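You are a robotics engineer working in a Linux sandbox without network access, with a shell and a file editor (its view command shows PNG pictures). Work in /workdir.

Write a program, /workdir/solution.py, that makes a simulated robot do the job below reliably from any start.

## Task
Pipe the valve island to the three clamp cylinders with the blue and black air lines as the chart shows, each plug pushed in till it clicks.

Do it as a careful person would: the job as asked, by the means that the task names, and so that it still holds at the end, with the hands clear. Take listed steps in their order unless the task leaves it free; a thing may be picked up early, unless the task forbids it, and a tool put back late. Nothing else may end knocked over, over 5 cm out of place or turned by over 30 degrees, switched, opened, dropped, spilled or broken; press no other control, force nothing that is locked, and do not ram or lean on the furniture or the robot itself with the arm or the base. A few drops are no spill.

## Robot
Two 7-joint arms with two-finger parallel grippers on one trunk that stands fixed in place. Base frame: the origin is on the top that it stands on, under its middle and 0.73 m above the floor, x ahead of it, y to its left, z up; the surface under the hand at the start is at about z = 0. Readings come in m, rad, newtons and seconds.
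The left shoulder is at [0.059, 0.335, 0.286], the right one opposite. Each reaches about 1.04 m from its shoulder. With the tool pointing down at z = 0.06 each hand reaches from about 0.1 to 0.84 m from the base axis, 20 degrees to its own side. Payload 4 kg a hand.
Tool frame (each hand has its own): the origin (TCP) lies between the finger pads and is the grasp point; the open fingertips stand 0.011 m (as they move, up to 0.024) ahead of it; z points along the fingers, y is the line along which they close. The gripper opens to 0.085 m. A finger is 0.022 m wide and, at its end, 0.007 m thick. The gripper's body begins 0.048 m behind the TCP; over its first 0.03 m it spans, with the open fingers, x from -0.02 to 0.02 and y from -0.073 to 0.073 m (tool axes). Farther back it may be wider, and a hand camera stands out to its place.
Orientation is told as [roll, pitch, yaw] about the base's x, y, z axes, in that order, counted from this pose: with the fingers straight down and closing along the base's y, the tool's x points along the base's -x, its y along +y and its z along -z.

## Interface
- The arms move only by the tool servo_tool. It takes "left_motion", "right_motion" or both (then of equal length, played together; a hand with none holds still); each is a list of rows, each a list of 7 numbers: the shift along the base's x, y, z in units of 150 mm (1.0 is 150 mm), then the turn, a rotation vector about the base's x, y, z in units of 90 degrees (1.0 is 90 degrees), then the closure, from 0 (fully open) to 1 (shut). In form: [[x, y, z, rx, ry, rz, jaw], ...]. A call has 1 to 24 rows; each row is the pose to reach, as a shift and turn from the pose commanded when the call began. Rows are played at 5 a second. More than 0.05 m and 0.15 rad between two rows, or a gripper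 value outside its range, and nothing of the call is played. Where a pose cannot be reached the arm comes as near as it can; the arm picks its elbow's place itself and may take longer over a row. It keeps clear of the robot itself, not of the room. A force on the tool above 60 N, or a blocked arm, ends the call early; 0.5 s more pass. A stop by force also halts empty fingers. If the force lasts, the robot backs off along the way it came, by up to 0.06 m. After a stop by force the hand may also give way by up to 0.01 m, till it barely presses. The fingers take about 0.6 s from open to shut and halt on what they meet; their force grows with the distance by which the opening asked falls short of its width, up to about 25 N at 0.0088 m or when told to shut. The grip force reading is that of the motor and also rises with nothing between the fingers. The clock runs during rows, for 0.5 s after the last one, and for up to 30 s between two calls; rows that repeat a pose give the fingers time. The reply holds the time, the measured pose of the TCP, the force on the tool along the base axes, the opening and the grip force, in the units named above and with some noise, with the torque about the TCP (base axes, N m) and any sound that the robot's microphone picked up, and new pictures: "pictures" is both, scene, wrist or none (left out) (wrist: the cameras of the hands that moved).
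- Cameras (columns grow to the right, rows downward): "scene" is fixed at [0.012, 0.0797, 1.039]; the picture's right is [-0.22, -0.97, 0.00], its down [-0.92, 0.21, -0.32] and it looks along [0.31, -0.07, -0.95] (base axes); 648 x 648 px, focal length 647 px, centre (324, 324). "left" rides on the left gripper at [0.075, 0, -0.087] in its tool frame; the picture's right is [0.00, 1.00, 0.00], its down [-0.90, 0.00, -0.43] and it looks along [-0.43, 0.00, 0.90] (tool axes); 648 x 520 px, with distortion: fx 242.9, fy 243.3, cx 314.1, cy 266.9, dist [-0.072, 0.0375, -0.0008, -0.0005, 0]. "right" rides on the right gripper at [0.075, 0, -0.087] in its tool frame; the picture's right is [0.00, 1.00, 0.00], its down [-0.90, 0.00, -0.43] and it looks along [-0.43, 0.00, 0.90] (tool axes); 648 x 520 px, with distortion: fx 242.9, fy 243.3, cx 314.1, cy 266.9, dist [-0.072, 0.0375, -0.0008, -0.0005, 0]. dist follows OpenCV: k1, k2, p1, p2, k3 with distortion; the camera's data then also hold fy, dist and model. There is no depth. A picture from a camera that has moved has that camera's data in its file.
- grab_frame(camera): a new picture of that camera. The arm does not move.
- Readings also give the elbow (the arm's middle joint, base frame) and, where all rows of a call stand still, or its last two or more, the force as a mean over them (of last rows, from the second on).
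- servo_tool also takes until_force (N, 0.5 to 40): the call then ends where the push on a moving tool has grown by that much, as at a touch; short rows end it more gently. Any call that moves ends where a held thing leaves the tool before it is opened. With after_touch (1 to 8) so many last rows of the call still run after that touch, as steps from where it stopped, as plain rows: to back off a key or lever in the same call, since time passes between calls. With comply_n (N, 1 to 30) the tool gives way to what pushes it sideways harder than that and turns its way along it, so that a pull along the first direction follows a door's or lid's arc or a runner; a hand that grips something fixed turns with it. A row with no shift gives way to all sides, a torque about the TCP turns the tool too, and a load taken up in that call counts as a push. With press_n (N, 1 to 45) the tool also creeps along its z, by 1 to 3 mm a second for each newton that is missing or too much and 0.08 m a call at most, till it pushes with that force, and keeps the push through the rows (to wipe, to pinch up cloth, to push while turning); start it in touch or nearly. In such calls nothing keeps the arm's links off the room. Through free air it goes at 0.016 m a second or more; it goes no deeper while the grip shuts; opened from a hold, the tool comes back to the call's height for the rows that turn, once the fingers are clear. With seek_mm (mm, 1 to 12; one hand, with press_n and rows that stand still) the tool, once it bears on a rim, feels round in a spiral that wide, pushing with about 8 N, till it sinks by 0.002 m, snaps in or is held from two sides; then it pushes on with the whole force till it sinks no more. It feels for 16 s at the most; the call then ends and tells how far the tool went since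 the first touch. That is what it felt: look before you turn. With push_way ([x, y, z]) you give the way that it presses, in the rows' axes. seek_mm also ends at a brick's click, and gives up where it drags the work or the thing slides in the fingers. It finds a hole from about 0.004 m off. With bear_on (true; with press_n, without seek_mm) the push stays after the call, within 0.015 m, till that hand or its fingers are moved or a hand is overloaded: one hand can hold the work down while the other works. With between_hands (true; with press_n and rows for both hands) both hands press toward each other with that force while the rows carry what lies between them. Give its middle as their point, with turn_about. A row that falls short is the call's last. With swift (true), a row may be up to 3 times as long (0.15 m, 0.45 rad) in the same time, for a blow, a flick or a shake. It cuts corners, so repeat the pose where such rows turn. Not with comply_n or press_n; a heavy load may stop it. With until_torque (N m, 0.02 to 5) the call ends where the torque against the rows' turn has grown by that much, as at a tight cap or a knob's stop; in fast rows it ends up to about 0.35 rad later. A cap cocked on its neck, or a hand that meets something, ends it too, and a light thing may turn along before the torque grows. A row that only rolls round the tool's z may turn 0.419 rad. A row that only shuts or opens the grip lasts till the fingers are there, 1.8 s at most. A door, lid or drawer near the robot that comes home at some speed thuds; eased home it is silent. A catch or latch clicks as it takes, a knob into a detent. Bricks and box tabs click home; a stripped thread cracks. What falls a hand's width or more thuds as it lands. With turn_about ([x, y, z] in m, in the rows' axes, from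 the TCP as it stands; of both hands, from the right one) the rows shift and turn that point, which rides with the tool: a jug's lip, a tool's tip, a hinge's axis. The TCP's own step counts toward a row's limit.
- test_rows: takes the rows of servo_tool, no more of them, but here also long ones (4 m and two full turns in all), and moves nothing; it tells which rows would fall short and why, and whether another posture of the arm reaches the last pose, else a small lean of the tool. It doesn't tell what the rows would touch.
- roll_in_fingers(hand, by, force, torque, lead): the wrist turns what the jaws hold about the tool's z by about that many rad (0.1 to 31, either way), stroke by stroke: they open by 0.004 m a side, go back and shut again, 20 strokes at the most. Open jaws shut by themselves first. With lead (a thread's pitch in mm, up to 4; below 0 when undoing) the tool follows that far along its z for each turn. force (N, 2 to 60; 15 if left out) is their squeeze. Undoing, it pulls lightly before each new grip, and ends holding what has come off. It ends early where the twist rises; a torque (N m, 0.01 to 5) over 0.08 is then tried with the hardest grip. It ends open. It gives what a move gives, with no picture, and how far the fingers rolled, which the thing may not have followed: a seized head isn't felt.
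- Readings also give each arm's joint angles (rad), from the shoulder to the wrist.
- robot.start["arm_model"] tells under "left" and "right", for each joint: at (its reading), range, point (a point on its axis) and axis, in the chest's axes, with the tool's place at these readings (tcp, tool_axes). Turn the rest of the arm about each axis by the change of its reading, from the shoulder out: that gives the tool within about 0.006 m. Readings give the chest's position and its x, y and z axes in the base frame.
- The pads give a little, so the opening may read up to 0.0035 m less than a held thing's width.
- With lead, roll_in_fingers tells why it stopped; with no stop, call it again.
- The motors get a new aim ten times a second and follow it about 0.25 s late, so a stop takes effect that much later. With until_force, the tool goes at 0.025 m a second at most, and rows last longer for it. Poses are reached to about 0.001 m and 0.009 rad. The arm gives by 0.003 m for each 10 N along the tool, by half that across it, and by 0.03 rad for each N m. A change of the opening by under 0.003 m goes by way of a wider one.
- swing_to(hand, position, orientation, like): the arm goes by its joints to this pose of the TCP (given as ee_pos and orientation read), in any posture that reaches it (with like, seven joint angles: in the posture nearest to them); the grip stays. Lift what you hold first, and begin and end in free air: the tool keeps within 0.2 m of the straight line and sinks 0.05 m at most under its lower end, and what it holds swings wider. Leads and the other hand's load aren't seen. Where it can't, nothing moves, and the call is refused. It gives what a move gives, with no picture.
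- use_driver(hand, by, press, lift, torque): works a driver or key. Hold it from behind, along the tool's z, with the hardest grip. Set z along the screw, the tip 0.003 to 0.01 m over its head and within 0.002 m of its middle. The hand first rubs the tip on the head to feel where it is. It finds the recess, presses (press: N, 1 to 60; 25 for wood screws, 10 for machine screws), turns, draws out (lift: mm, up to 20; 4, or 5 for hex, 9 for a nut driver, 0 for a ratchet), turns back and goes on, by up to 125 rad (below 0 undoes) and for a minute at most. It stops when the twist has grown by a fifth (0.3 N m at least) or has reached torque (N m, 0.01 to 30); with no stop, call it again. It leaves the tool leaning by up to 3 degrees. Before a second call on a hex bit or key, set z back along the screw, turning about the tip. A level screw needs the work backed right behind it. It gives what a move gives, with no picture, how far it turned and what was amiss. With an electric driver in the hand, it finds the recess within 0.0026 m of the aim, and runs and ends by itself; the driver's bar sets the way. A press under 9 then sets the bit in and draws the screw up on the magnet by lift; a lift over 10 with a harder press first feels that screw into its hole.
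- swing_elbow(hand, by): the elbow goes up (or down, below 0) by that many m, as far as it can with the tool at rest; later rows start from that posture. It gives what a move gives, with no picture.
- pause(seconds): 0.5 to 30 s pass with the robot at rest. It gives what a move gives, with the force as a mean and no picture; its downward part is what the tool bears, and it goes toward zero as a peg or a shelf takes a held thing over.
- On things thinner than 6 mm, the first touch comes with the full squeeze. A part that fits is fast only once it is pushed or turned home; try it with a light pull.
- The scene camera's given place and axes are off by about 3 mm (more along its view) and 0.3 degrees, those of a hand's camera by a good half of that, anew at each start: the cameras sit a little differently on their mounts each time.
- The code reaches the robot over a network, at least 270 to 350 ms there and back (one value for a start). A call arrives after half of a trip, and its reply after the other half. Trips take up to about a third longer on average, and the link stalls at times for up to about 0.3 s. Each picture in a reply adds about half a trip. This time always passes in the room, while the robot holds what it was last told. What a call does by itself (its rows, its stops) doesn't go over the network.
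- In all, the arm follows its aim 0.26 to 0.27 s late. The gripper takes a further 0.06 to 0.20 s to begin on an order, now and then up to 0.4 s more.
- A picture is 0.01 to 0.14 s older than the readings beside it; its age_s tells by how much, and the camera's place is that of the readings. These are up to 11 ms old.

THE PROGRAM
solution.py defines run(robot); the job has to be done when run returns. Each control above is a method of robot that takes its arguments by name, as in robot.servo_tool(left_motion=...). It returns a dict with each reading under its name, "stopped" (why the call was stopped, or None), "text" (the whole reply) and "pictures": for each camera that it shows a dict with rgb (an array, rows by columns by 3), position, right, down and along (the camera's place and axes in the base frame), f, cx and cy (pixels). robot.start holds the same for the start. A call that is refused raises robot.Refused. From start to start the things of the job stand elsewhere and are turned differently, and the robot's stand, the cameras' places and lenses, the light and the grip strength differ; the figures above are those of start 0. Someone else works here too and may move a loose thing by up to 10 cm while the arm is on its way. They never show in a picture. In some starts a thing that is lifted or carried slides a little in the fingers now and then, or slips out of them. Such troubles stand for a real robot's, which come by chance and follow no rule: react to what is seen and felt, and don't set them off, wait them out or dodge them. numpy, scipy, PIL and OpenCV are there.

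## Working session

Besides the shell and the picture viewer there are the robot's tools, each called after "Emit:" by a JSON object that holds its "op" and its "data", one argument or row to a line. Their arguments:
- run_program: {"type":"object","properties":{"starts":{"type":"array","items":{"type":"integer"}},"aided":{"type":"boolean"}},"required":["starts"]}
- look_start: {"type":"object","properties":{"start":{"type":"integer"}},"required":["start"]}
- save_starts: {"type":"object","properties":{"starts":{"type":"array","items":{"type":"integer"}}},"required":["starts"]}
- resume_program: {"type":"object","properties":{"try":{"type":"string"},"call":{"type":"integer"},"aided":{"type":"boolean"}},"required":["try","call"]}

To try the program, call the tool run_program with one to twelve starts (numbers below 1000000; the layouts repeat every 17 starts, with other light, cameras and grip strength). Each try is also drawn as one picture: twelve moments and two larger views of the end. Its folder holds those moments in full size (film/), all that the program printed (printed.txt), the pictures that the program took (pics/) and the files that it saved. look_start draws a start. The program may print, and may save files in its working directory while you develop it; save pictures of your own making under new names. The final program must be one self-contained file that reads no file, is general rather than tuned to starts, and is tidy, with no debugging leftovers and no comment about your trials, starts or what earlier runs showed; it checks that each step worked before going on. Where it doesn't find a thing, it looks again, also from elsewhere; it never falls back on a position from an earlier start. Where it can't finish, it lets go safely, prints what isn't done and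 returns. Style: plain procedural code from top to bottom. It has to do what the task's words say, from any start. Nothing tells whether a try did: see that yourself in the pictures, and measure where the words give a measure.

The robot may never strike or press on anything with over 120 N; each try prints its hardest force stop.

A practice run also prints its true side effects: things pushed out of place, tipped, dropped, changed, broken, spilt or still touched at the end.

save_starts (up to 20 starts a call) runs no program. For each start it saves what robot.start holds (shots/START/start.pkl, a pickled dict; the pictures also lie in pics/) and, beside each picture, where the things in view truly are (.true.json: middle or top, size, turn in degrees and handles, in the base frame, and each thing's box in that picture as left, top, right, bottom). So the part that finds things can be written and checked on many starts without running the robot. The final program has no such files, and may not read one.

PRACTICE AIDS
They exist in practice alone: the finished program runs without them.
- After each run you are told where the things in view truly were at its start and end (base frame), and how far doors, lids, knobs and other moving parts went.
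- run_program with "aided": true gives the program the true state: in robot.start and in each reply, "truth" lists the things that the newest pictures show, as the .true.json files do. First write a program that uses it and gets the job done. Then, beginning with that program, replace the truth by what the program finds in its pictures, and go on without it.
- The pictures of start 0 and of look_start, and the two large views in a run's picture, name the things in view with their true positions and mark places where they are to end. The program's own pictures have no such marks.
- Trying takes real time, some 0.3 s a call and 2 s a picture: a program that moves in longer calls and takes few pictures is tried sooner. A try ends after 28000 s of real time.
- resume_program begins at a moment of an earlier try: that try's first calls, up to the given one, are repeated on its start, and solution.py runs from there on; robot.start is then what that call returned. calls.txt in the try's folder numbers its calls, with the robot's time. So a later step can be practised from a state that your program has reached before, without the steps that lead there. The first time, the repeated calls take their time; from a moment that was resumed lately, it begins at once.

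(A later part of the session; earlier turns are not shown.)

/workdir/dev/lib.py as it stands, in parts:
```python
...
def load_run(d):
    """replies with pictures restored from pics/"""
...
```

Emit:
{"op": "run_program", "data": {
  "starts": [33,18,20,21,22,23,24]
}}

```text
start 33: the program ran to its end; ended at 525 s after 212 calls; force stops 0; side effects: none; picture: runs/026_start33/film.png
truly, at the start (base frame, m): blue air line middle [0.181, -0.036, 0.003]; blue air plug middle [0.198, 0.232, 0.007], turned -8.0 degrees; blue air plug middle [0.18, -0.305, 0.007], turned 178.0 degrees; black air line middle [0.21, 0.075, 0.003]; black air plug middle [0.162, 0.339, 0.007], turned 5.0 degrees; black air plug middle [0.264, -0.188, 0.007], turned -168.0 degrees; black air line middle [0.269, -0.083, 0.003]; black air plug middle [0.307, 0.184, 0.007], turned -8.0 degrees; black air plug middle [0.233, -0.351, 0.007], turned 173.0 degrees; blue air line middle [0.385, -0.044, 0.005]; blue air plug middle [0.464, 0.213, 0.007], turned -21.0 degrees; blue air plug middle [0.339, -0.308, 0.007], turned 171.0 degrees; black air line middle [0.432, 0.036, 0.003]; black air plug middle [0.41, 0.305, 0.007], turned -1.0 degrees; black air plug middle [0.451, -0.234, 0.007], turned -175.0 degrees; blue air line middle [0.381, 0.035, 0.003]
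truly, at the end (base frame, m): blue air line middle [0.356, -0.085, 0.019]; blue air plug middle [0.47, 0.057, 0.042], turned -90.0 degrees; blue air plug middle [0.47, -0.243, 0.042], turned -90.0 degrees; black air line middle [0.371, -0.078, 0.021]; black air plug middle [0.47, 0.094, 0.042], turned -90.0 degrees; black air plug middle [0.47, -0.279, 0.042], turned -91.0 degrees; black air line middle [0.352, 0.04, 0.017]; black air plug middle [0.47, 0.205, 0.042], turned -90.0 degrees; black air plug middle [0.47, -0.104, 0.042], turned -90.0 degrees; blue air line middle [0.366, -0.007, 0.015]; blue air plug middle [0.47, 0.168, 0.042], turned -90.0 degrees; blue air plug middle [0.47, -0.155, 0.042], turned -90.0 degrees; black air line middle [0.358, -0.045, 0.015]; black air plug middle [0.47, 0.02, 0.042], turned -90.0 degrees; black air plug middle [0.47, -0.191, 0.042], turned -90.0 degrees; blue air line middle [0.371, 0.02, 0.019]
plugged 12 steps 24 left [0.62]

start 18: the program ran to its end; ended at 697 s after 281 calls; force stops 0; side effects: none; picture: runs/026_start18/film.png
truly, at the start (base frame, m): blue air line middle [0.263, 0.043, 0.003]; blue air plug middle [0.218, 0.292, 0.007], turned 32.0 degrees; blue air plug middle [0.239, -0.216, 0.007], turned -170.0 degrees; black air line middle [0.33, 0.086, 0.003]; black air plug middle [0.334, 0.356, 0.007], turned 0.0 degrees; black air plug middle [0.327, -0.184, 0.007], turned 179.0 degrees; black air line middle [0.248, -0.064, 0.003]; black air plug middle [0.194, 0.199, 0.007], turned 8.0 degrees; black air plug middle [0.301, -0.328, 0.007], turned -169.0 degrees; blue air line middle [0.387, 0.039, 0.004]; blue air plug middle [0.286, 0.284, 0.007], turned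 42.0 degrees; blue air plug middle [0.47, -0.216, 0.007], turned -154.0 degrees; black air line middle [0.364, -0.082, 0.003]; black air plug middle [0.371, 0.188, 0.007], turned -1.0 degrees; black air plug middle [0.368, -0.352, 0.007], turned -179.0 degrees; blue air line middle [0.437, -0.028, 0.003]
truly, at the end (base frame, m): blue air line middle [0.348, -0.079, 0.021]; blue air plug middle [0.47, 0.057, 0.042], turned -90.0 degrees; blue air plug middle [0.47, -0.242, 0.042], turned -90.0 degrees; black air line middle [0.368, -0.092, 0.019]; black air plug middle [0.47, 0.094, 0.042], turned -90.0 degrees; black air plug middle [0.47, -0.279, 0.042], turned -90.0 degrees; black air line middle [0.336, -0.089, 0.019]; black air plug middle [0.47, 0.02, 0.042], turned -90.0 degrees; black air plug middle [0.47, -0.192, 0.042], turned -90.0 degrees; blue air line middle [0.368, 0.024, 0.018]; blue air plug middle [0.47, 0.168, 0.042], turned -90.0 degrees; blue air plug middle [0.47, -0.154, 0.042], turned 90.0 degrees; black air line middle [0.353, 0.051, 0.016]; black air plug middle [0.47, 0.205, 0.042], turned -90.0 degrees; black air plug middle [0.469, -0.103, 0.042], turned -90.0 degrees; blue air line middle [0.348, 0.0, 0.015]
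plugged 12 steps 30 left []

start 20: the program ran to its end; ended at 667 s after 278 calls; force stops 0; side effects: none; picture: runs/026_start20/film.png
truly, at the start (base frame, m): blue air line middle [0.203, -0.008, 0.003]; blue air plug middle [0.2, 0.258, 0.007], turned -10.0 degrees; blue air plug middle [0.216, -0.276, 0.007], turned -179.0 degrees; black air line middle [0.246, 0.11, 0.003]; black air plug middle [0.219, 0.376, 0.007], turned 1.0 degrees; black air plug middle [0.276, -0.157, 0.007], turned -176.0 degrees; black air line middle [0.203, 0.095, 0.004]; black air plug middle [0.276, 0.355, 0.007], turned -13.0 degrees; black air plug middle [0.14, -0.167, 0.007], turned 165.0 degrees; blue air line middle [0.317, 0.02, 0.003]; blue air plug middle [0.302, 0.29, 0.007], turned 3.0 degrees; blue air plug middle [0.332, -0.249, 0.007], turned -177.0 degrees; black air line middle [0.46, 0.083, 0.003]; black air plug middle [0.464, 0.353, 0.007], turned -1.0 degrees; black air plug middle [0.454, -0.187, 0.007], turned 179.0 degrees; blue air line middle [0.417, 0.016, 0.003]
truly, at the end (base frame, m): blue air line middle [0.346, -0.043, 0.02]; blue air plug middle [0.47, 0.107, 0.042], turned -89.0 degrees; blue air plug middle [0.47, -0.193, 0.042], turned -90.0 degrees; black air line middle [0.339, -0.025, 0.016]; black air plug middle [0.47, 0.07, 0.042], turned -90.0 degrees; black air plug middle [0.47, -0.141, 0.042], turned -90.0 degrees; black air line middle [0.366, -0.04, 0.023]; black air plug middle [0.47, 0.144, 0.042], turned -90.0 degrees; black air plug middle [0.47, -0.23, 0.042], turned -90.0 degrees; blue air line middle [0.352, 0.058, 0.017]; blue air plug middle [0.47, 0.218, 0.042], turned -90.0 degrees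; blue air plug middle [0.47, -0.105, 0.042], turned -90.0 degrees; black air line middle [0.349, 0.1, 0.018]; black air plug middle [0.47, 0.255, 0.042], turned -90.0 degrees; black air plug middle [0.47, -0.054, 0.042], turned -90.0 degrees; blue air line middle [0.341, 0.1, 0.016]
plugged 12 steps 30 left []

start 21: the program ran to its end; ended at 570 s after 239 calls; force stops 0; side effects: none; picture: runs/026_start21/film.png
truly, at the start (base frame, m): blue air line middle [0.201, 0.155, 0.003]; blue air plug middle [0.246, 0.421, 0.007], turned -10.0 degrees; blue air plug middle [0.156, -0.111, 0.007], turned 170.0 degrees; black air line middle [0.283, 0.095, 0.003]; black air plug middle [0.307, 0.364, 0.007], turned -5.0 degrees; black air plug middle [0.261, -0.174, 0.007], turned 175.0 degrees; black air line middle [0.402, -0.046, 0.003]; black air plug middle [0.456, 0.216, 0.007], turned -12.0 degrees; black air plug middle [0.346, -0.308, 0.007], turned 171.0 degrees; blue air line middle [0.459, 0.178, 0.003]; blue air plug middle [0.462, 0.448, 0.007], turned -1.0 degrees; blue air plug middle [0.455, -0.092, 0.007], turned 179.0 degrees; black air line middle [0.387, 0.011, 0.004]; black air plug middle [0.408, 0.278, 0.007], turned -11.0 degrees; black air plug middle [0.385, -0.256, 0.007], turned 171.0 degrees; blue air line middle [0.38, 0.071, 0.004]
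truly, at the end (base frame, m): blue air line middle [0.334, 0.139, 0.019]; blue air plug middle [0.47, 0.231, 0.042], turned -91.0 degrees; blue air plug middle [0.47, 0.034, 0.042], turned -90.0 degrees; black air line middle [0.364, 0.018, 0.023]; black air plug middle [0.47, 0.194, 0.042], turned -90.0 degrees; black air plug middle [0.47, -0.179, 0.042], turned -91.0 degrees; black air line middle [0.352, 0.007, 0.017]; black air plug middle [0.47, 0.12, 0.042], turned -91.0 degrees; black air plug middle [0.47, -0.092, 0.042], turned -88.0 degrees; blue air line middle [0.358, 0.106, 0.018]; blue air plug middle [0.47, 0.268, 0.042], turned -90.0 degrees; blue air plug middle [0.47, -0.054, 0.042], turned -90.0 degrees; black air line middle [0.366, 0.124, 0.016]; black air plug middle [0.47, 0.305, 0.042], turned -89.0 degrees; black air plug middle [0.47, -0.004, 0.042], turned -90.0 degrees; blue air line middle [0.363, 0.016, 0.016]
plugged 12 steps 28 left []

start 22: the program ran to its end; ended at 511 s after 222 calls; force stops 0; side effects: none; picture: runs/026_start22/film.png
truly, at the start (base frame, m): blue air line middle [0.248, -0.125, 0.003]; blue air plug middle [0.251, 0.145, 0.007], turned -1.0 degrees; blue air plug middle [0.244, -0.395, 0.007], turned 179.0 degrees; black air line middle [0.202, 0.068, 0.003]; black air plug middle [0.251, 0.333, 0.007], turned -10.0 degrees; black air plug middle [0.154, -0.198, 0.007], turned 170.0 degrees; black air line middle [0.29, -0.035, 0.003]; black air plug middle [0.31, 0.234, 0.007], turned -8.0 degrees; black air plug middle [0.276, -0.305, 0.007], turned 176.0 degrees; blue air line middle [0.315, 0.044, 0.003]; blue air plug middle [0.301, 0.313, 0.007], turned 2.0 degrees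; blue air plug middle [0.324, -0.226, 0.007], turned -177.0 degrees; black air line middle [0.442, -0.147, 0.003]; black air plug middle [0.441, 0.11, 0.007], turned 21.0 degrees; black air plug middle [0.447, -0.408, 0.007], turned -166.0 degrees; blue air line middle [0.417, 0.019, 0.003]
truly, at the end (base frame, m): blue air line middle [0.346, -0.091, 0.022]; blue air plug middle [0.47, 0.057, 0.042], turned -90.0 degrees; blue air plug middle [0.47, -0.243, 0.042], turned -90.0 degrees; black air line middle [0.349, 0.051, 0.02]; black air plug middle [0.47, 0.205, 0.042], turned -89.0 degrees; black air plug middle [0.47, -0.104, 0.042], turned -90.0 degrees; black air line middle [0.367, -0.08, 0.02]; black air plug middle [0.47, 0.094, 0.042], turned -90.0 degrees; black air plug middle [0.47, -0.279, 0.042], turned -90.0 degrees; blue air line middle [0.36, -0.006, 0.016]; blue air plug middle [0.47, 0.168, 0.042], turned -90.0 degrees; blue air plug middle [0.469, -0.154, 0.042], turned -90.0 degrees; black air line middle [0.349, -0.111, 0.021]; black air plug middle [0.47, 0.02, 0.042], turned -90.0 degrees; black air plug middle [0.47, -0.192, 0.042], turned -90.0 degrees; blue air line middle [0.341, 0.008, 0.016]
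plugged 12 steps 25 left []

start 23: the program ran to its end; ended at 545 s after 231 calls; force stops 0; side effects: none; picture: runs/026_start23/film.png
truly, at the start (base frame, m): blue air line middle [0.194, 0.105, 0.003]; blue air plug middle [0.211, 0.374, 0.007], turned -4.0 degrees; blue air plug middle [0.178, -0.165, 0.007], turned 176.0 degrees; black air line middle [0.246, 0.143, 0.003]; black air plug middle [0.273, 0.412, 0.007], turned -6.0 degrees; black air plug middle [0.22, -0.125, 0.007], turned 174.0 degrees; black air line middle [0.144, 0.075, 0.003]; black air plug middle [0.158, 0.344, 0.007], turned -3.0 degrees; black air plug middle [0.131, -0.195, 0.007], turned 177.0 degrees; blue air line middle [0.305, 0.058, 0.003]; blue air plug middle [0.305, 0.328, 0.007], turned 0.0 degrees; blue air plug middle [0.306, -0.212, 0.007], turned -180.0 degrees; black air line middle [0.399, -0.036, 0.003]; black air plug middle [0.391, 0.234, 0.007], turned 2.0 degrees; black air plug middle [0.406, -0.306, 0.007], turned -178.0 degrees; blue air line middle [0.343, -0.013, 0.003]
truly, at the end (base frame, m): blue air line middle [0.297, -0.039, 0.02]; blue air plug middle [0.42, 0.107, 0.042], turned -90.0 degrees; blue air plug middle [0.42, -0.192, 0.042], turned -90.0 degrees; black air line middle [0.299, 0.103, 0.02]; black air plug middle [0.42, 0.255, 0.042], turned -90.0 degrees; black air plug middle [0.42, -0.053, 0.042], turned -90.0 degrees; black air line middle [0.315, -0.038, 0.025]; black air plug middle [0.42, 0.144, 0.042], turned -90.0 degrees; black air plug middle [0.42, -0.23, 0.042], turned -90.0 degrees; blue air line middle [0.305, 0.05, 0.015]; blue air plug middle [0.42, 0.218, 0.042], turned -90.0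 degrees; blue air plug middle [0.42, -0.104, 0.042], turned -90.0 degrees; black air line middle [0.303, -0.017, 0.019]; black air plug middle [0.42, 0.07, 0.042], turned -91.0 degrees; black air plug middle [0.42, -0.142, 0.042], turned -90.0 degrees; blue air line middle [0.285, 0.072, 0.016]
plugged 12 steps 25 left [0.7]

start 24: the program ran to its end; ended at 529 s after 233 calls; force stops 0; side effects: none; picture: runs/026_start24/film.png
truly, at the start (base frame, m): blue air line middle [0.135, 0.026, 0.003]; blue air plug middle [0.128, -0.244, 0.007], turned 178.0 degrees; black air line middle [0.206, 0.081, 0.003]; black air plug middle [0.212, -0.189, 0.007], turned -179.0 degrees; black air line middle [0.27, -0.143, 0.003]; black air plug middle [0.25, 0.126, 0.007], turned 5.0 degrees; black air plug middle [0.292, -0.412, 0.007], turned -176.0 degrees; blue air line middle [0.393, -0.1, 0.003]; blue air plug middle [0.398, 0.17, 0.007], turned 0.0 degrees; blue air plug middle [0.387, -0.37, 0.007], turned 179.0 degrees; black air line middle [0.346, 0.05, 0.003]; black air plug middle [0.36, 0.319, 0.007], turned -3.0 degrees; black air plug middle [0.322, -0.217, 0.007], turned 170.0 degrees; blue air line middle [0.329, -0.023, 0.006]; blue air plug middle [0.376, 0.23, 0.007], turned 13.0 degrees; blue air plug middle [0.31, -0.278, 0.007], turned -162.0 degrees
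truly, at the end (base frame, m): blue air line middle [0.303, 0.006, 0.019]; blue air plug middle [0.42, 0.168, 0.042], turned -90.0 degrees; blue air plug middle [0.42, -0.155, 0.042], turned -90.0 degrees; black air line middle [0.315, -0.09, 0.024]; black air plug middle [0.42, 0.094, 0.042], turned -89.0 degrees; black air plug middle [0.42, -0.279, 0.042], turned -90.0 degrees; black air line middle [0.3, 0.047, 0.017]; black air plug middle [0.42, 0.205, 0.042], turned -90.0 degrees; black air plug middle [0.42, -0.103, 0.042], turned -90.0 degrees; blue air line middle [0.318, -0.009, 0.015]; blue air plug middle [0.42, 0.131, 0.042], turned -89.0 degrees; blue air plug middle [0.42, -0.067, 0.042], turned -90.0 degrees; black air line middle [0.301, -0.073, 0.016]; black air plug middle [0.42, 0.02, 0.042], turned -90.0 degrees; black air plug middle [0.42, -0.192, 0.042], turned -90.0 degrees; blue air line middle [0.305, -0.095, 0.016]
plugged 12 steps 24 left [0.71, 0.71]
```

```bash
cd /workdir; ls runs/026_start33; for s in 33 18 20 21 22 23 24; do python3 dev/story.py 026_start$s | tr '|' '\n' | grep -E "^026|MISS|FAIL|tow|slip|STOP|POP|notseen|taut|snag|refused|lay" | cut -c1-200; done
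```

```text
calls.txt
cell00.pkl
cell01.pkl
cell02.pkl
cell03.pkl
cell04.pkl
cell05.pkl
cell06.pkl
cell07.pkl
cell08.pkl
cell09.pkl
cell10.pkl
cell11.pkl
cell12.pkl
cell13.pkl
cell14.pkl
cell15.pkl
cell16.pkl
cell17.pkl
cell18.pkl
cell19.pkl
cell20.pkl
cell21.pkl
cell22.pkl
cell23.pkl
cell24.pkl
film
film.png
log.txt
map00.png
map01.png
map04.png
map05.png
map08.png
map09.png
map12.png
map13.png
map16.png
map17.png
map20.png
map21.png
map24.png
pics
printed.txt
replies.pkl
solution.py
026_start33
 10#85 S(2 tilt 15 roll 0) MISS-11,0.7,-1.1 STOP#93 seek4,1,1T
 18#152 S(4 tilt 40 roll 0) MISS-13,1.2,-0.7 STOP#161 seek-2,-2,0F wiggle True ok
026_start18
 1#12 M(A OUT 3) h0.44,0.24,87t0/-15 PICKFAIL z4 gap12
2#20 M(A OUT 3) h0.45,0.24,87t0/-15 PICKFAIL z5 gap10
3#30 M(A OUT 3) stuck tow
 12#109 M(2 B OUT) h0.43,-0.13,-64t0/15 L22 g-6/23/15.0 PICKFAIL z6 gap14
13#120 M(2 B OUT) h0.43,-0.13,-67t0/15 L20 g-6/22/14.8 PICKFAIL z4 gap15
14#132 M(2 B OUT) stuck tow
 24#219 S(6 tilt 10 roll 0) MISS-13,-0.0,-0.6 STOP#227 seek-4,-0,4F wiggle True ok
026_start20
 7#55 M(1 A IN) stuck tow
8#63 M(1 A IN) h0.45,-0.10,-51t25/0 g-5/20/15.7 PICKFAIL z70 gap0
 14#115 S(2 tilt 5 roll 0) MISS-12,0.7,-0.7 STOP#124 seek-3,-1,-4F wiggle False lay
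 16#141 S(2) MISS-3,0.7,0.3 wiggle True MISS-1,0.5,-1.8 wiggle True ok
 19#177 M(B IN 6?) h0.22,0.37,90t-5/15 g-6/23/14.7 taut 0.5104 True 
026_start21
 2#20 STOP#21 slipped 5
 11#88 M(2 B OUT?) stuck tow
12#94 M(2 B OUT?) stuck tow
13#99 M(2 B OUT?) h0.42,0.09,-56 g-6/18/15.9 taut 0.504 True 
026_start22
 5#47 M(3 A OUT) stuck tow
 10#85 M(2 B OUT?) h0.32,-0.22,-63 L27 g-5/19/16.1 taut 0.5156 True 
026_start23
 2#22 S(6) MISS-12,0.5,-0.7 STOP#30 seek1,1,1T
 5#50 M(A OUT 3) stuck tow
 19#167 S(5) MISS-12,0.1,0.9 STOP#176 seek-4,0,2F wiggle True ok
 24#220 S(C IN tilt 15 roll 0) MISS-11,-1.0,-0.7 STOP#226 seek3,-0,0T
026_start24
 2#20 S(6) MISS-14,0.2,-0.8 STOP#28 seek-4,1,1F wiggle True ok
 22#207 S(2 tilt 35 roll 17) MISS-14,0.2,-0.7 STOP#216 seek-4,1,0F wiggle True ok
```

Emit:
{"op": "run_program", "data": {
  "starts": [25,26,27,28,29,30,32]
}}

```text
start 25: the program ran to its end; ended at 750 s after 320 calls; force stops 0; side effects: none; picture: runs/027_start25/film.png
truly, at the start (base frame, m): blue air line middle [0.17, -0.15, 0.003]; blue air plug middle [0.199, 0.102, 0.007], turned -33.0 degrees; blue air plug middle [0.185, -0.413, 0.007], turned 172.0 degrees; black air line middle [0.198, -0.022, 0.003]; black air plug middle [0.239, 0.246, 0.007], turned -7.0 degrees; black air plug middle [0.157, -0.289, 0.007], turned 171.0 degrees; black air line middle [0.208, -0.058, 0.003]; black air plug middle [0.182, 0.208, 0.007], turned 0.0 degrees; black air plug middle [0.243, -0.325, 0.007], turned -175.0 degrees; blue air line middle [0.374, 0.04, 0.003]; blue air plug middle [0.35, 0.308, 0.007], turned 5.0 degrees; blue air plug middle [0.411, -0.227, 0.007], turned -171.0 degrees; black air line middle [0.311, -0.113, 0.003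]; black air plug middle [0.322, 0.157, 0.007], turned -2.0 degrees; black air plug middle [0.299, -0.382, 0.007], turned 178.0 degrees; blue air line middle [0.4, -0.041, 0.003]
truly, at the end (base frame, m): blue air line middle [0.309, -0.064, 0.023]; blue air plug middle [0.42, 0.118, 0.042], turned -91.0 degrees; blue air plug middle [0.42, -0.204, 0.042], turned -90.0 degrees; black air line middle [0.298, -0.001, 0.019]; black air plug middle [0.42, 0.155, 0.042], turned -90.0 degrees; black air plug middle [0.42, -0.154, 0.042], turned -90.0 degrees; black air line middle [0.322, -0.125, 0.026]; black air plug middle [0.42, 0.044, 0.042], turned -90.0 degrees; black air plug middle [0.419, -0.329, 0.042], turned -91.0 degrees; blue air line middle [0.296, -0.139, 0.018]; blue air plug middle [0.42, 0.007, 0.042], turned -90.0 degrees; blue air plug middle [0.42, -0.292, 0.042], turned -90.0 degrees; black air line middle [0.298, -0.101, 0.016]; black air plug middle [0.42, -0.03, 0.042], turned -90.0 degrees; black air plug middle [0.42, -0.241, 0.042], turned -90.0 degrees; blue air line middle [0.291, -0.05, 0.017]
plugged 12 steps 30 left [0.63, 0.63]

start 26: the program ran to its end; ended at 555 s after 232 calls; force stops 1, the hardest at 65 N; side effects: none; picture: runs/027_start26/film.png
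truly, at the start (base frame, m): blue air line middle [0.188, -0.086, 0.003]; blue air plug middle [0.201, 0.184, 0.007], turned -3.0 degrees; blue air plug middle [0.174, -0.355, 0.007], turned 177.0 degrees; black air line middle [0.326, -0.145, 0.003]; black air plug middle [0.243, 0.112, 0.007], turned 19.0 degrees; black air plug middle [0.394, -0.406, 0.007], turned -167.0 degrees; black air line middle [0.253, -0.021, 0.003]; black air plug middle [0.303, 0.245, 0.007], turned -10.0 degrees; black air plug middle [0.203, -0.286, 0.007], turned 169.0 degrees; blue air line middle [0.372, 0.079, 0.003]; blue air plug middle [0.388, 0.348, 0.007], turned -4.0 degrees; blue air plug middle [0.39, -0.188, 0.007], turned -165.0 degrees; black air line middle [0.401, -0.102, 0.003]; black air plug middle [0.391, 0.163, 0.007], turned 5.0 degrees; black air plug middle [0.434, -0.364, 0.007], turned -179.0 degrees; blue air line middle [0.414, -0.027, 0.003]
truly, at the end (base frame, m): blue air line middle [0.35, 0.005, 0.023]; blue air plug middle [0.47, 0.168, 0.042], turned -89.0 degrees; blue air plug middle [0.47, -0.154, 0.042], turned -91.0 degrees; black air line middle [0.351, 0.055, 0.019]; black air plug middle [0.47, 0.205, 0.042], turned -90.0 degrees; black air plug middle [0.47, -0.104, 0.042], turned -90.0 degrees; black air line middle [0.337, -0.085, 0.019]; black air plug middle [0.47, 0.02, 0.042], turned -90.0 degrees; black air plug middle [0.47, -0.192, 0.042], turned -89.0 degrees; blue air line middle [0.342, 0.043, 0.016]; blue air plug middle [0.47, 0.131, 0.042], turned -90.0 degrees; blue air plug middle [0.47, -0.067, 0.042], turned -90.0 degrees; black air line middle [0.366, -0.087, 0.025]; black air plug middle [0.469, 0.094, 0.042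], turned -91.0 degrees; black air plug middle [0.469, -0.28, 0.042], turned -90.0 degrees; blue air line middle [0.347, -0.094, 0.018]
plugged 12 steps 25 left [0.61]

start 27: the program ran to its end; ended at 494 s after 211 calls; force stops 0; side effects: none; picture: runs/027_start27/film.png
truly, at the start (base frame, m): blue air line middle [0.182, -0.017, 0.003]; blue air plug middle [0.15, 0.251, 0.007], turned 7.0 degrees; blue air plug middle [0.214, -0.285, 0.007], turned -172.0 degrees; black air line middle [0.341, 0.071, 0.003]; black air plug middle [0.346, 0.336, 0.007], turned 2.0 degrees; black air plug middle [0.318, -0.189, 0.007], turned -171.0 degrees; black air line middle [0.356, -0.164, 0.003]; black air plug middle [0.315, 0.103, 0.007], turned 9.0 degrees; black air plug middle [0.396, -0.431, 0.007], turned -172.0 degrees; blue air line middle [0.402, 0.0, 0.003]; blue air plug middle [0.451, 0.264, 0.007], turned -9.0 degrees; blue air plug middle [0.35, -0.264, 0.007], turned 168.0 degrees; black air line middle [0.261, 0.054, 0.003]; black air plug middle [0.311, 0.319, 0.007], turned -12.0 degrees; black air plug middle [0.238, -0.213, 0.007], turned -179.0 degrees; blue air line middle [0.412, 0.093, 0.003]
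truly, at the end (base frame, m): blue air line middle [0.347, -0.094, 0.02]; blue air plug middle [0.47, 0.057, 0.042], turned -90.0 degrees; blue air plug middle [0.47, -0.243, 0.042], turned -90.0 degrees; black air line middle [0.338, -0.077, 0.015]; black air plug middle [0.47, 0.02, 0.042], turned -90.0 degrees; black air plug middle [0.47, -0.192, 0.042], turned -90.0 degrees; black air line middle [0.361, 0.029, 0.016]; black air plug middle [0.47, 0.205, 0.042], turned -90.0 degrees; black air plug middle [0.47, -0.103, 0.042], turned -90.0 degrees; blue air line middle [0.36, 0.007, 0.016]; blue air plug middle [0.47, 0.168, 0.042], turned -90.0 degrees; blue air plug middle [0.47, -0.155, 0.042], turned -90.0 degrees; black air line middle [0.366, -0.092, 0.024]; black air plug middle [0.47, 0.094, 0.042], turned -90.0 degrees; black air plug middle [0.47, -0.28, 0.042], turned -90.0 degrees; blue air line middle [0.372, -0.015, 0.019]
plugged 12 steps 24 left [0.6]

start 28: the program ran to its end; ended at 569 s after 219 calls; force stops 0; side effects: none; picture: runs/027_start28/film.png
truly, at the start (base frame, m): blue air line middle [0.137, -0.07, 0.005]; blue air plug middle [0.136, 0.181, 0.007], turned -27.0 degrees; blue air plug middle [0.169, -0.328, 0.007], turned 178.0 degrees; black air line middle [0.217, 0.117, 0.005]; black air plug middle [0.187, 0.344, 0.007], turned 48.0 degrees; black air plug middle [0.158, -0.13, 0.007], turned -169.0 degrees; black air line middle [0.206, 0.005, 0.003]; black air plug middle [0.158, 0.27, 0.007], turned 11.0 degrees; black air plug middle [0.249, -0.261, 0.007], turned -171.0 degrees; blue air line middle [0.295, 0.083, 0.003]; blue air plug middle [0.305, 0.352, 0.007], turned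 -2.0 degrees; blue air plug middle [0.285, -0.187, 0.007], turned 178.0 degrees; black air line middle [0.319, -0.033, 0.003]; black air plug middle [0.329, 0.235, 0.007], turned -2.0 degrees; black air plug middle [0.308, -0.299, 0.007], turned 169.0 degrees; blue air line middle [0.349, 0.021, 0.003]
truly, at the end (base frame, m): blue air line middle [0.31, -0.029, 0.022]; blue air plug middle [0.42, 0.107, 0.042], turned -89.0 degrees; blue air plug middle [0.42, -0.193, 0.042], turned -91.0 degrees; black air line middle [0.318, -0.029, 0.022]; black air plug middle [0.42, 0.144, 0.042], turned -90.0 degrees; black air plug middle [0.42, -0.229, 0.042], turned -89.0 degrees; black air line middle [0.311, 0.076, 0.022]; black air plug middle [0.42, 0.255, 0.042], turned -89.0 degrees; black air plug middle [0.42, -0.054, 0.042], turned -90.0 degrees; blue air line middle [0.304, 0.056, 0.014]; blue air plug middle [0.42, 0.218, 0.042], turned -89.0 degrees; blue air plug middle [0.42, -0.104, 0.042], turned -90.0 degrees; black air line middle [0.294, -0.015, 0.016]; black air plug middle [0.42, 0.07, 0.042], turned -90.0 degrees; black air plug middle [0.42, -0.142, 0.042], turned -90.0 degrees; blue air line middle [0.302, 0.078, 0.018]
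plugged 12 steps 24 left [0.71]

start 29: the program ran to its end; ended at 572 s after 239 calls; force stops 0; side effects: none; picture: runs/027_start29/film.png
truly, at the start (base frame, m): blue air line middle [0.171, -0.062, 0.003]; blue air plug middle [0.146, 0.206, 0.007], turned 5.0 degrees; blue air plug middle [0.196, -0.331, 0.007], turned -175.0 degrees; black air line middle [0.305, -0.002, 0.003]; black air plug middle [0.343, 0.261, 0.007], turned -9.0 degrees; black air plug middle [0.272, -0.262, 0.007], turned -173.0 degrees; black air line middle [0.301, -0.189, 0.003]; black air plug middle [0.294, 0.074, 0.007], turned -15.0 degrees; black air plug middle [0.33, -0.457, 0.007], turned -177.0 degrees; blue air line middle [0.358, -0.069, 0.003]; blue air plug middle [0.375, 0.2, 0.007], turned -4.0 degrees; blue air plug middle [0.341, -0.339, 0.007], turned 176.0 degrees; black air line middle [0.415, -0.167, 0.003]; black air plug middle [0.455, 0.099, 0.007], turned -9.0 degrees; black air plug middle [0.375, -0.433, 0.007], turned 172.0 degrees; blue air line middle [0.405, 0.006, 0.003]
truly, at the end (base frame, m): blue air line middle [0.351, -0.041, 0.019]; blue air plug middle [0.47, 0.118, 0.042], turned -90.0 degrees; blue air plug middle [0.47, -0.204, 0.042], turned -91.0 degrees; black air line middle [0.35, -0.001, 0.018]; black air plug middle [0.47, 0.155, 0.042], turned -90.0 degrees; black air plug middle [0.47, -0.154, 0.042], turned -90.0 degrees; black air line middle [0.367, -0.144, 0.022]; black air plug middle [0.47, 0.044, 0.042], turned -90.0 degrees; black air plug middle [0.47, -0.33, 0.042], turned -90.0 degrees; blue air line middle [0.351, -0.057, 0.014]; blue air plug middle [0.47, 0.081, 0.042],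 turned -90.0 degrees; blue air plug middle [0.47, -0.117, 0.042], turned -90.0 degrees; black air line middle [0.342, -0.109, 0.015]; black air plug middle [0.47, -0.03, 0.042], turned -90.0 degrees; black air plug middle [0.47, -0.241, 0.042], turned -90.0 degrees; blue air line middle [0.348, -0.143, 0.016]
plugged 12 steps 27 left []

start 30: the program ran to its end; ended at 570 s after 236 calls; force stops 0; side effects: none; picture: runs/027_start30/film.png
truly, at the start (base frame, m): blue air line middle [0.169, 0.004, 0.003]; blue air plug middle [0.148, 0.273, 0.007], turned 4.0 degrees; blue air plug middle [0.189, -0.266, 0.007], turned -176.0 degrees; black air line middle [0.267, -0.024, 0.003]; black air plug middle [0.264, 0.246, 0.007], turned 1.0 degrees; black air plug middle [0.27, -0.294, 0.007], turned -179.0 degrees; black air line middle [0.31, -0.113, 0.003]; black air plug middle [0.328, 0.156, 0.007], turned -13.0 degrees; black air plug middle [0.312, -0.383, 0.007], turned 180.0 degrees; blue air line middle [0.351, 0.029, 0.003]; blue air plug middle [0.357, 0.299, 0.007], turned 0.0 degrees; blue air plug middle [0.334, -0.24, 0.007], turned 176.0 degrees; black air line middle [0.335, -0.043, 0.003]; black air plug middle [0.302, 0.223, 0.007], turned 7.0 degrees; black air plug middle [0.376, -0.307, 0.007], turned -177.0 degrees; blue air line middle [0.453, 0.036, 0.003]
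truly, at the end (base frame, m): blue air line middle [0.351, 0.006, 0.022]; blue air plug middle [0.47, 0.168, 0.042], turned -90.0 degrees; blue air plug middle [0.47, -0.155, 0.042], turned -90.0 degrees; black air line middle [0.348, 0.051, 0.02]; black air plug middle [0.469, 0.205, 0.042], turned -90.0 degrees; black air plug middle [0.47, -0.103, 0.042], turned -90.0 degrees; black air line middle [0.351, -0.094, 0.019]; black air plug middle [0.47, 0.02, 0.042], turned -90.0 degrees; black air plug middle [0.47, -0.192, 0.042], turned -90.0 degrees; blue air line middle [0.351, -0.085, 0.015]; blue air plug middle [0.47, 0.057, 0.042], turned -90.0 degrees; blue air plug middle [0.47, -0.242, 0.042], turned -90.0 degrees; black air line middle [0.365, -0.091, 0.022]; black air plug middle [0.47, 0.094, 0.042], turned -90.0 degrees; black air plug middle [0.47, -0.279, 0.042], turned -90.0 degrees; blue air line middle [0.343, 0.023, 0.016]
plugged 12 steps 26 left [0.61]

start 32: the program ran to its end; ended at 534 s after 228 calls; force stops 0; side effects: none; picture: runs/027_start32/film.png
truly, at the start (base frame, m): blue air line middle [0.197, 0.035, 0.003]; blue air plug middle [0.218, 0.305, 0.007], turned -4.0 degrees; blue air plug middle [0.175, -0.234, 0.007], turned 176.0 degrees; black air line middle [0.281, 0.029, 0.003]; black air plug middle [0.286, 0.299, 0.007], turned -1.0 degrees; black air plug middle [0.277, -0.241, 0.007], turned 179.0 degrees; black air line middle [0.326, -0.026, 0.003]; black air plug middle [0.312, 0.244, 0.007], turned 4.0 degrees; black air plug middle [0.347, -0.296, 0.007], turned -177.0 degrees; blue air line middle [0.348, 0.051, 0.003]; blue air plug middle [0.33, 0.321, 0.007], turned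 3.0 degrees; blue air plug middle [0.358, -0.219, 0.007], turned -177.0 degrees; black air line middle [0.422, -0.045, 0.003]; black air plug middle [0.389, 0.216, 0.007], turned 19.0 degrees; black air plug middle [0.444, -0.31, 0.007], turned -172.0 degrees; blue air line middle [0.416, 0.012, 0.006]
truly, at the end (base frame, m): blue air line middle [0.351, 0.058, 0.024]; blue air plug middle [0.47, 0.218, 0.042], turned -90.0 degrees; blue air plug middle [0.47, -0.104, 0.042], turned -90.0 degrees; black air line middle [0.349, 0.102, 0.018]; black air plug middle [0.47, 0.255, 0.042], turned -90.0 degrees; black air plug middle [0.47, -0.053, 0.042], turned -90.0 degrees; black air line middle [0.367, -0.041, 0.02]; black air plug middle [0.47, 0.144, 0.042], turned -90.0 degrees; black air plug middle [0.47, -0.23, 0.042], turned -90.0 degrees; blue air line middle [0.359, -0.011, 0.016]; blue air plug middle [0.469, 0.107, 0.042], turned -90.0 degrees; blue air plug middle [0.47, -0.192, 0.042], turned -90.0 degrees; black air line middle [0.395, -0.026, 0.023]; black air plug middle [0.47, 0.07, 0.042], turned -90.0 degrees; black air plug middle [0.47, -0.141, 0.042], turned -90.0 degrees; blue air line middle [0.365, 0.041, 0.02]
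plugged 12 steps 24 left [0.64]
```

```bash
cd /workdir; for s in 25 26 27 28 29 30 32; do python3 dev/story.py 027_start$s | tr '|' '\n' | grep -E "^027|MISS|FAIL|tow|slip|STOP|POP|notseen|taut|snag|refused|lay" | cut -c1-200; done; grep -n -B6 -A6 "STOP.*60 N\|STOP.*force on the tool [^c]\|STOP.*overload\|STOP.*above" runs/027_start26/log.txt | cut -c1-260
```

```text
027_start25
 2#17 M(A OUT 3) stuck tow
 15#130 M(4 C IN?) h0.24,-0.32,-86t35/0 g-3/26/17.0 taut 0.5015 True 
 17#151 lay 
 19#167 S(C IN) MISS-4,-0.2,1.5 wiggle True MISS-3,0.0,1.3 wiggle True MISS-2,-0.5,0.1 wiggle True MISS-0,-0.2,-0.6 lay
 21#205 S(C IN) MISS-3,-0.3,1.0 wiggle True MISS-2,-0.2,0.5 wiggle True MISS-2,-0.1,0.4 wiggle True ok
 28#282 S(1 tilt 15 roll 0) MISS-14,0.4,-1.7 STOP#292 seek-3,-3,2F wiggle True MISS-3,0.1,-0.5 wiggle True MISS-2,0.1,-1.0 wiggle True ok
027_start26
 5#48 M(C IN 4) stuck tow
 13#118 STOP#119 B(1) h0.24,0.11,111 g-5/19/16.1
 23#210 S(2 tilt 10 roll 0) MISS-12,-0.5,0.1 STOP#218 seek3,-0,7T
027_start27
027_start28
 14#123 S(1 tilt 30 roll 26) MISS-14,-0.2,0.2 STOP#133 seek1,-1,1T
027_start29
 5#46 M(B IN 6) stuck tow
6#52 M(B IN 6) h0.42,0.01,66t20/0 L86 PICKFAIL z19 gap25
7#62 M(B IN 6) stuck tow
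 25#212 S(2 tilt 20 roll 0) MISS-2,-0.7,-1.9 wiggle True ok
027_start30
 9#82 M(B IN 6) h0.32,0.15,71 L31 PICKFAIL z2 gap25
10#91 M(B IN 6) stuck tow
 15#134 M(C IN 4?) h0.29,0.20,74 g-5/19/15.8 taut 0.5075 True 
027_start32
 2#21 S(6) MISS-11,0.2,-0.2 STOP#29 seek3,0,1T
 10#91 S(5) MISS-12,-1.0,-0.5 STOP#100 seek1,0,1T
 18#161 S(1) MISS-12,-0.2,-0.7 STOP#169 seek-1,1,2F wiggle True ok
19#176 S(A IN tilt 5 roll 0) MISS-12,0.3,-0.5 STOP#182 seek-3,0,1F wiggle True ok
193-  #115 265s (3.1) servo   r p[0.4375, -0.0662, 0.0602] o[0, 0, 0] F[0.1, -0.7, 0.8] g0.0158 e-0.20  
194-  #116 270s (12.4) servo  {'until_force': 18} r p[0.4586, -0.0665, 0.0595] o[0, 0, 0] F[-2.2, -0.6, 1.6] g0.0158 e-0.20 STOP row 17 (right hand): FORCE; the commanded pose now lies on t {'heard': 'snap'}
195-depth [1.9963, 0.3071, -0.311] [-2.2, -0.6, 1.6] 0.0158 True
196-  #117 272s (4.0) servo   r p[0.4583, -0.0664, 0.0588] o[0, 0, 0] F[-0.1, 0.0, 0.5] g0.0262 e-0.20  
197-  #118 273s (3.1) servo   r p[0.4602, -0.0669, 0.1375] o[0, 0, 0] F[-0.4, -3.0, -0.8] g0.0269 e-0.23  
198-=== step 12 plugged 6 held []
199:  #119 275s (4.3) swing   r p[0.4068, -0.1304, 0.2316] o[1, -2, -6] F[-0.8, 0.5, -0.6] g0.0237 e-0.29 STOP stopped (right hand): the force on the tool passed its limit {'stops so far': '1, the hardest at 65 N'}
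200-  #120 277s (2.6) servo   r p[0.4072, -0.1295, 0.2895] o[1, -2, -6] F[0.0, -0.7, 0.0] g0.0260 e-0.30  {'stops so far': '1, the hardest at 65 N'}
201-  #121 279s (2.1) swing   r p[0.3038, -0.2323, 0.3199] o[0, 0, -14] F[0.8, 0.2, 0.6] g0.0257 e-0.35  {'stops so far': '1, the hardest at 65 N'}
202-  #122 282s (1.6) swing   l p[0.3045, 0.1877, 0.3198] o[0, 0, 14] F[1.3, 0.2, -1.0] g0.0261 e0.34  {'stops so far': '1, the hardest at 65 N'}
203-  #123 284s (2.7) servo pic22  l p[0.3046, 0.1877, 0.3199] o[0, 0, 14] F[0.9, 0.4, -0.8] g0.0852 e0.34 r p[0.3038, -0.2323, 0.3199] o[0, 0, -14] F[-0.1, 0.0, 0.0] g0.0853 e-0.35  {'stops so far': '1, the hardest at 65 N'}
204-first end [(-3.01, ('1', 'A IN'), [0.238, 0.106], 0.86, (np.float64(0.0), np.float64(0.0), -11, -30, np.float64(0.02))), (-2.99, ('A IN', '1'), [0.376, -0.313], 0.86, (np.float64(0.0), np.float64(0.0), -11, -20, np.float64(0.02))), (-2.66, ('6', 'B IN'), [
205-survey call 123
```

```bash
cd /workdir; sed -n 150,199p runs/027_start26/log.txt | cut -c1-200; ls runs/027_start26/film runs/027_start26/pics | tr '\n' ' ' | cut -c1-900; cat dev/closeups.py
```

```text
crowd 0.0 0.0
  #88 202s (2.6) servo   l p[0.3863, 0.3166, 0.0971] o[0, 0, 85] F[0.9, -0.6, -0.6] g0.0161 e0.33  
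=== step 9 plugged 4 held ['3']
  #89 203s (2.1) servo pic18  r p[0.3041, -0.2342, 0.3199] o[0, 0, -14] F[-0.2, -0.6, -0.3] g0.0853 e-0.32  
second end 3 A OUT True near [0.3581, -0.184] [(0.0, [0.358, -0.184], 0.76, -29), (1.35, [0.358, -0.184], 0.45, None), (2.21, [0.2, 0.178], 0.92, -5)]
survey call 89
hover right [0.3583, -0.1839] -91 tilt 0 lean 0
  #90 211s (6.5) swing   r p[0.3582, -0.1789, 0.0805] o[0, 0, -92] F[0.1, 0.3, 0.1] g0.0853 e-0.26  
  #91 212s (3.2) servo pic19  r p[0.3582, -0.1789, 0.0806] o[0, 0, -92] F[0.3, -0.4, -0.1] g0.0242 e-0.26  
close look [([-0.8, -2.1], 4, 0.76, 0.112)]
landing [26]
  #92 214s (1.8) servo   r p[0.3585, -0.2039, 0.0398] o[0, 0, -87] F[-0.4, -0.3, -0.7] g0.0242 e-0.26  
  #93 216s (3.7) servo  {'until_force': 9} r p[0.3588, -0.2044, 0.0253] o[0, 0, -87] F[0.5, 0.2, 0.4] g0.0242 e-0.25  
  #94 218s (5.3) servo  {'until_force': 9} r p[0.3561, -0.1801, 0.0245] o[0, 0, -87] F[0.2, -1.4, -0.1] g0.0242 e-0.23  
  #95 219s (4.5) servo   r p[0.3562, -0.1803, 0.0248] o[0, 0, -87] F[-0.6, 0.1, -0.2] g0.0158 e-0.24  
grip 0 0 hold [-4.9599, 0.0, 17.811] off [-1.0786, -0.0696, -0.6158] 0.0158
crowd 0.0857 0.1142
  #96 223s (15.2) servo  {'until_force': 4} r p[0.3552, -0.1614, 0.0965] o[0, 0, -87] F[-0.2, -1.2, -0.3] g0.0158 e-0.26  
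=== step 10 plugged 4 held ['3', 'A OUT']
  #97 225s (9.5) swing   l p[0.3437, 0.19, 0.15] o[0, 0, 52] F[-0.7, -1.1, 0.6] g0.0161 e0.29  
  #98 229s (13.7) servo  {'until_force': 4.5} r p[0.3448, -0.1277, 0.1476] o[0, 0, -87] F[-0.1, -0.8, -0.7] g0.0158 e-0.27  
  #99 232s (9.7) swing   r p[0.3436, -0.1293, 0.1492] o[0, 0, -52] F[0.8, -1.9, -1.9] g0.0158 e-0.27  
seat 3 tilt 0 roll 0
  #100 235s (9.6) swing   l p[0.4237, 0.1295, 0.1109] o[0, 0, 0] F[-0.1, 0.1, 0.1] g0.0161 e0.25  
  #101 236s (4.8) servo   l p[0.4314, 0.1294, 0.0588] o[0, 0, 0] F[0.1, 0.4, -0.8] g0.0161 e0.23  
  #102 238s (4.0) servo pic20  l p[0.4313, 0.1296, 0.0595] o[0, 0, 0] F[-0.4, -0.2, 1.0] g0.0161 e0.23  
ring [1.9606, 0.7486] 0.6904
  #103 239s (4.0) servo   l p[0.4362, 0.1303, 0.0618] o[0, 0, 0] F[0.3, 0.0, -0.4] g0.0161 e0.23  
  #104 240s (3.1) servo   l p[0.4381, 0.1306, 0.0624] o[0, 0, 0] F[0.0, 0.2, 0.6] g0.0161 e0.23  
  #105 241s (3.0) servo   l p[0.4419, 0.1314, 0.0609] o[0, 0, 0] F[0.4, -0.5, 0.2] g0.0161 e0.23  
  #106 245s (11.7) servo  {'until_force': 18} l p[0.4586, 0.1307, 0.0608] o[0, 0, 0] F[-1.7, 1.5, 1.7] g0.0161 e0.23 STOP row 16 (left hand): FORCE; the commanded pose now lies on th {'heard': 'snap'}
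depth [1.9262, -0.0667, -0.1022] [-1.7, 1.5, 1.7] 0.0161 True
  #107 246s (3.3) servo   l p[0.4586, 0.1319, 0.0594] o[0, 1, 0] F[0.6, -0.6, 0.7] g0.0261 e0.23  
  #108 248s (3.7) servo   l p[0.459, 0.1312, 0.1396] o[0, 0, 0] F[-0.7, -0.6, 0.5] g0.0261 e0.26  
=== step 11 plugged 5 held ['A OUT']
seat A OUT tilt 0 roll 0
  #109 252s (8.2) swing   l p[0.3445, 0.1926, 0.3602] o[0, 0, 51] F[-0.3, 0.2, 0.5] g0.0261 e0.34  
  #110 257s (14.9) servo  {'until_force': 4.5} r p[0.4226, -0.0673, 0.11] o[0, 0, -52] F[-0.6, 0.5, -0.3] g0.0158 e-0.22  
  #111 260s (8.9) swing   r p[0.4234, -0.068, 0.1094] o[0, 0, 0] F[0.4, -0.5, 0.9] g0.0158 e-0.22  
  #112 262s (3.9) servo   r p[0.432, -0.0675, 0.0619] o[0, 0, 0] F[-0.2, -0.2, 0.4] g0.0158 e-0.20  
  #113 263s (4.4) servo pic21  r p[0.4323, -0.0673, 0.0617] o[0, 0, 0] F[-1.0, -0.4, -0.2] g0.0158 e-0.20  
ring [1.7507, 0.9262] 0.6665
  #114 264s (2.8) servo   r p[0.435, -0.0678, 0.0593] o[0, 0, 0] F[1.2, -0.6, -0.7] g0.0158 e-0.20  
  #115 265s (3.1) servo   r p[0.4375, -0.0662, 0.0602] o[0, 0, 0] F[0.1, -0.7, 0.8] g0.0158 e-0.20  
  #116 270s (12.4) servo  {'until_force': 18} r p[0.4586, -0.0665, 0.0595] o[0, 0, 0] F[-2.2, -0.6, 1.6] g0.0158 e-0.20 STOP row 17 (right hand): FORCE; the commanded pose now lies on t {'heard': 'sna
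depth [1.9963, 0.3071, -0.311] [-2.2, -0.6, 1.6] 0.0158 True
  #117 272s (4.0) servo   r p[0.4583, -0.0664, 0.0588] o[0, 0, 0] F[-0.1, 0.0, 0.5] g0.0262 e-0.20  
  #118 273s (3.1) servo   r p[0.4602, -0.0669, 0.1375] o[0, 0, 0] F[-0.4, -3.0, -0.8] g0.0269 e-0.23  
=== step 12 plugged 6 held []
  #119 275s (4.3) swing   r p[0.4068, -0.1304, 0.2316] o[1, -2, -6] F[-0.8, 0.5, -0.6] g0.0237 e-0.29 STOP stopped (right hand): the force on the tool passed its limit {'stops so far': '1, the hardest
runs/027_start26/film: 00_0s.png 01_25s.png 02_53s.png 03_81s.png 04_108s.png 05_146s.png 06_184s.png 07_235s.png 08_293s.png 09_372s.png 10_464s.png 11_555s.png  runs/027_start26/pics: 000_left.json 000_left.png 000_right.json 000_right.png 000_scene.json 000_scene.png 004_left.json 004_left.png 004_right.json 004_right.png 006_left.json 006_left.png 006_right.json 006_right.png 008_left.json 008_left.png 008_right.json 008_right.png 011_right.json 011_right.png 018_left.json 018_left.png 021_left.json 021_left.png 033_left.json 033_left.png 042_right.json 042_right.png 052_left.json 052_left.png 052_right.json 052_right.png 057_right.json 057_right.png 064_left.json 064_left.png 071_left.json 071_left.png 074_left.json 074_left.png 088_left.json 088_left.png 097_right.json 097_right.png 106_left.json 106_left.png 106_right.json 106_right.png 109_left.json 109_left.png 114_right.json 11
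exec(open('/workdir/dev/lib.py').read())
import re
# usage: closeups.py run:call(of the ring look or any later call) ...  -> the close look before it
ims=[]
for a in sys.argv[1:]:
    d,n=a.split(':'); n=int(n)
    L=open(f'/workdir/runs/{d}/log.txt').read().split('\n')
    reps={r['call']:r for r in load_run('/workdir/runs/'+d)}
    cs=[int(re.search(r'#(\d+)',L[i-1]).group(1)) for i,l in enumerate(L) if l.startswith('close look')]
    c=max(k for k in cs if k<=n); r=reps[c]; h=list(r['pictures'])[0]
    im=cv2.imread(r['files'][h])[::-1,::-1][170:340,240:410]
    im=cv2.resize(im,None,fx=2.2,fy=2.2,interpolation=cv2.INTER_CUBIC); cv2.putText(im,a+' #%d'%c,(3,14),0,0.5,(0,255,255),1); ims.append(im)
while len(ims)%4: ims.append(ims[0]*0)
cv2.imwrite('/workdir/v/a.png',np.vstack([np.hstack(ims[k:k+4]) for k in range(0,len(ims),4)]))
```

```bash
cd /workdir; python3 - <<'E'
exec(open('/workdir/dev/lib.py').read())
reps={r['call']:r for r in load_run('/workdir/runs/027_start26')}
ims=[cv2.imread(reps[c]['files']['right']) for c in (91,113)]
cv2.imwrite('v/a.png',np.hstack(ims))
E
```

```text
(no output)
```

View /workdir/v/a.png

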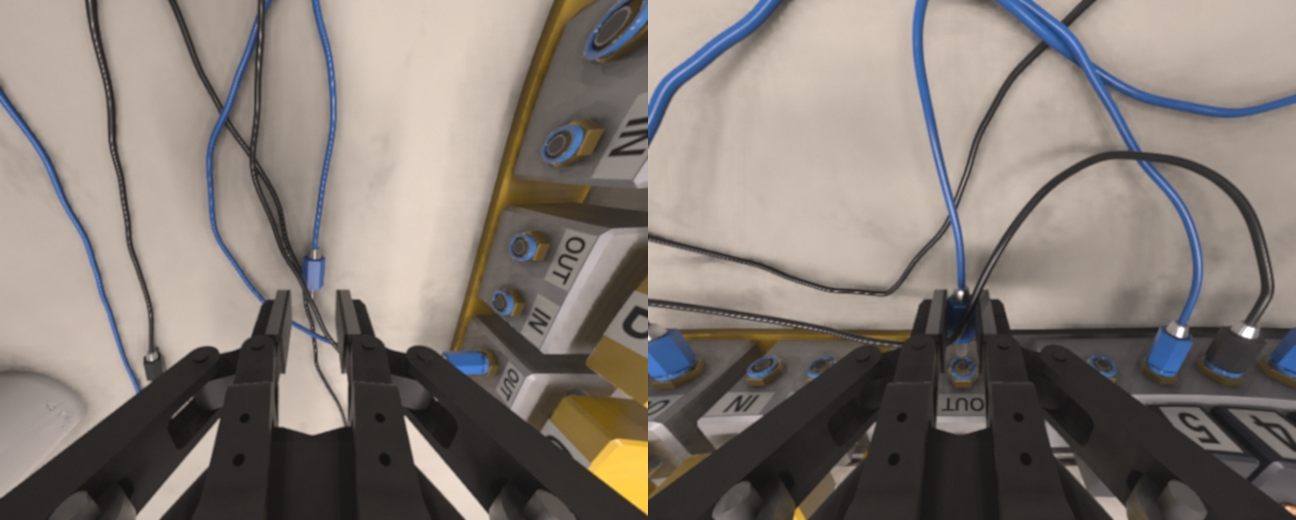

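```bash
cd /workdir; cat > dev/crowded.py <<'E'
exec(open('/workdir/dev/lib.py').read())
import re,glob
ims=[]
for d in [g for a in sys.argv[1:] for g in sorted(glob.glob('/workdir/runs/'+a+'_*'))]:
    L=open(d+'/log.txt').read().split('\n'); reps={r['call']:r for r in load_run(d)}
    plugged=0
    for i,l in enumerate(L):
        if l.startswith('=== step'): plugged=int(l.split()[4])
        if l.startswith('crowd') and plugged and max(map(float,l.split()[1:]))>0.015:
            hand='left' if ' l p[' in L[i+1] else 'right'
            j=max(k for k in range(i) if L[k].startswith('close look')); c0=int(re.search(r'#(\d+)',L[j-1]).group(1))
            nxt=[k for k in range(i,len(L)) if L[k].startswith('ring') and ' %s p['%hand[0] in L[k-1]]
            if not nxt: continue
            c1=int(re.search(r'#(\d+)',L[nxt[0]-1]).group(1))
            a=cv2.imread(reps[c0]['files'][hand])[200:370,260:370]; b=cv2.imread(reps[c1]['files'][hand])[220:390,260:370]
            im=np.hstack([a,b]); 
            cv2.putText(im,d.split('start')[1]+' #%d'%c0,(2,10),0,0.38,(0,0,255),1); cv2.putText(im,'%.0f %.0f %s'%(*[1000*float(v) for v in l.split()[1:]],L[j+1][8:]),(100,10),0,0.38,(0,0,255),1); ims.append(im)
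print(len(ims))
while len(ims)%8: ims.append(ims[0]*0)
cv2.imwrite('/workdir/v/a.png',np.vstack([np.hstack(ims[k:k+8]) for k in range(0,len(ims),8)]))
E
python3 dev/crowded.py 024 026 027
```

```text
22
```

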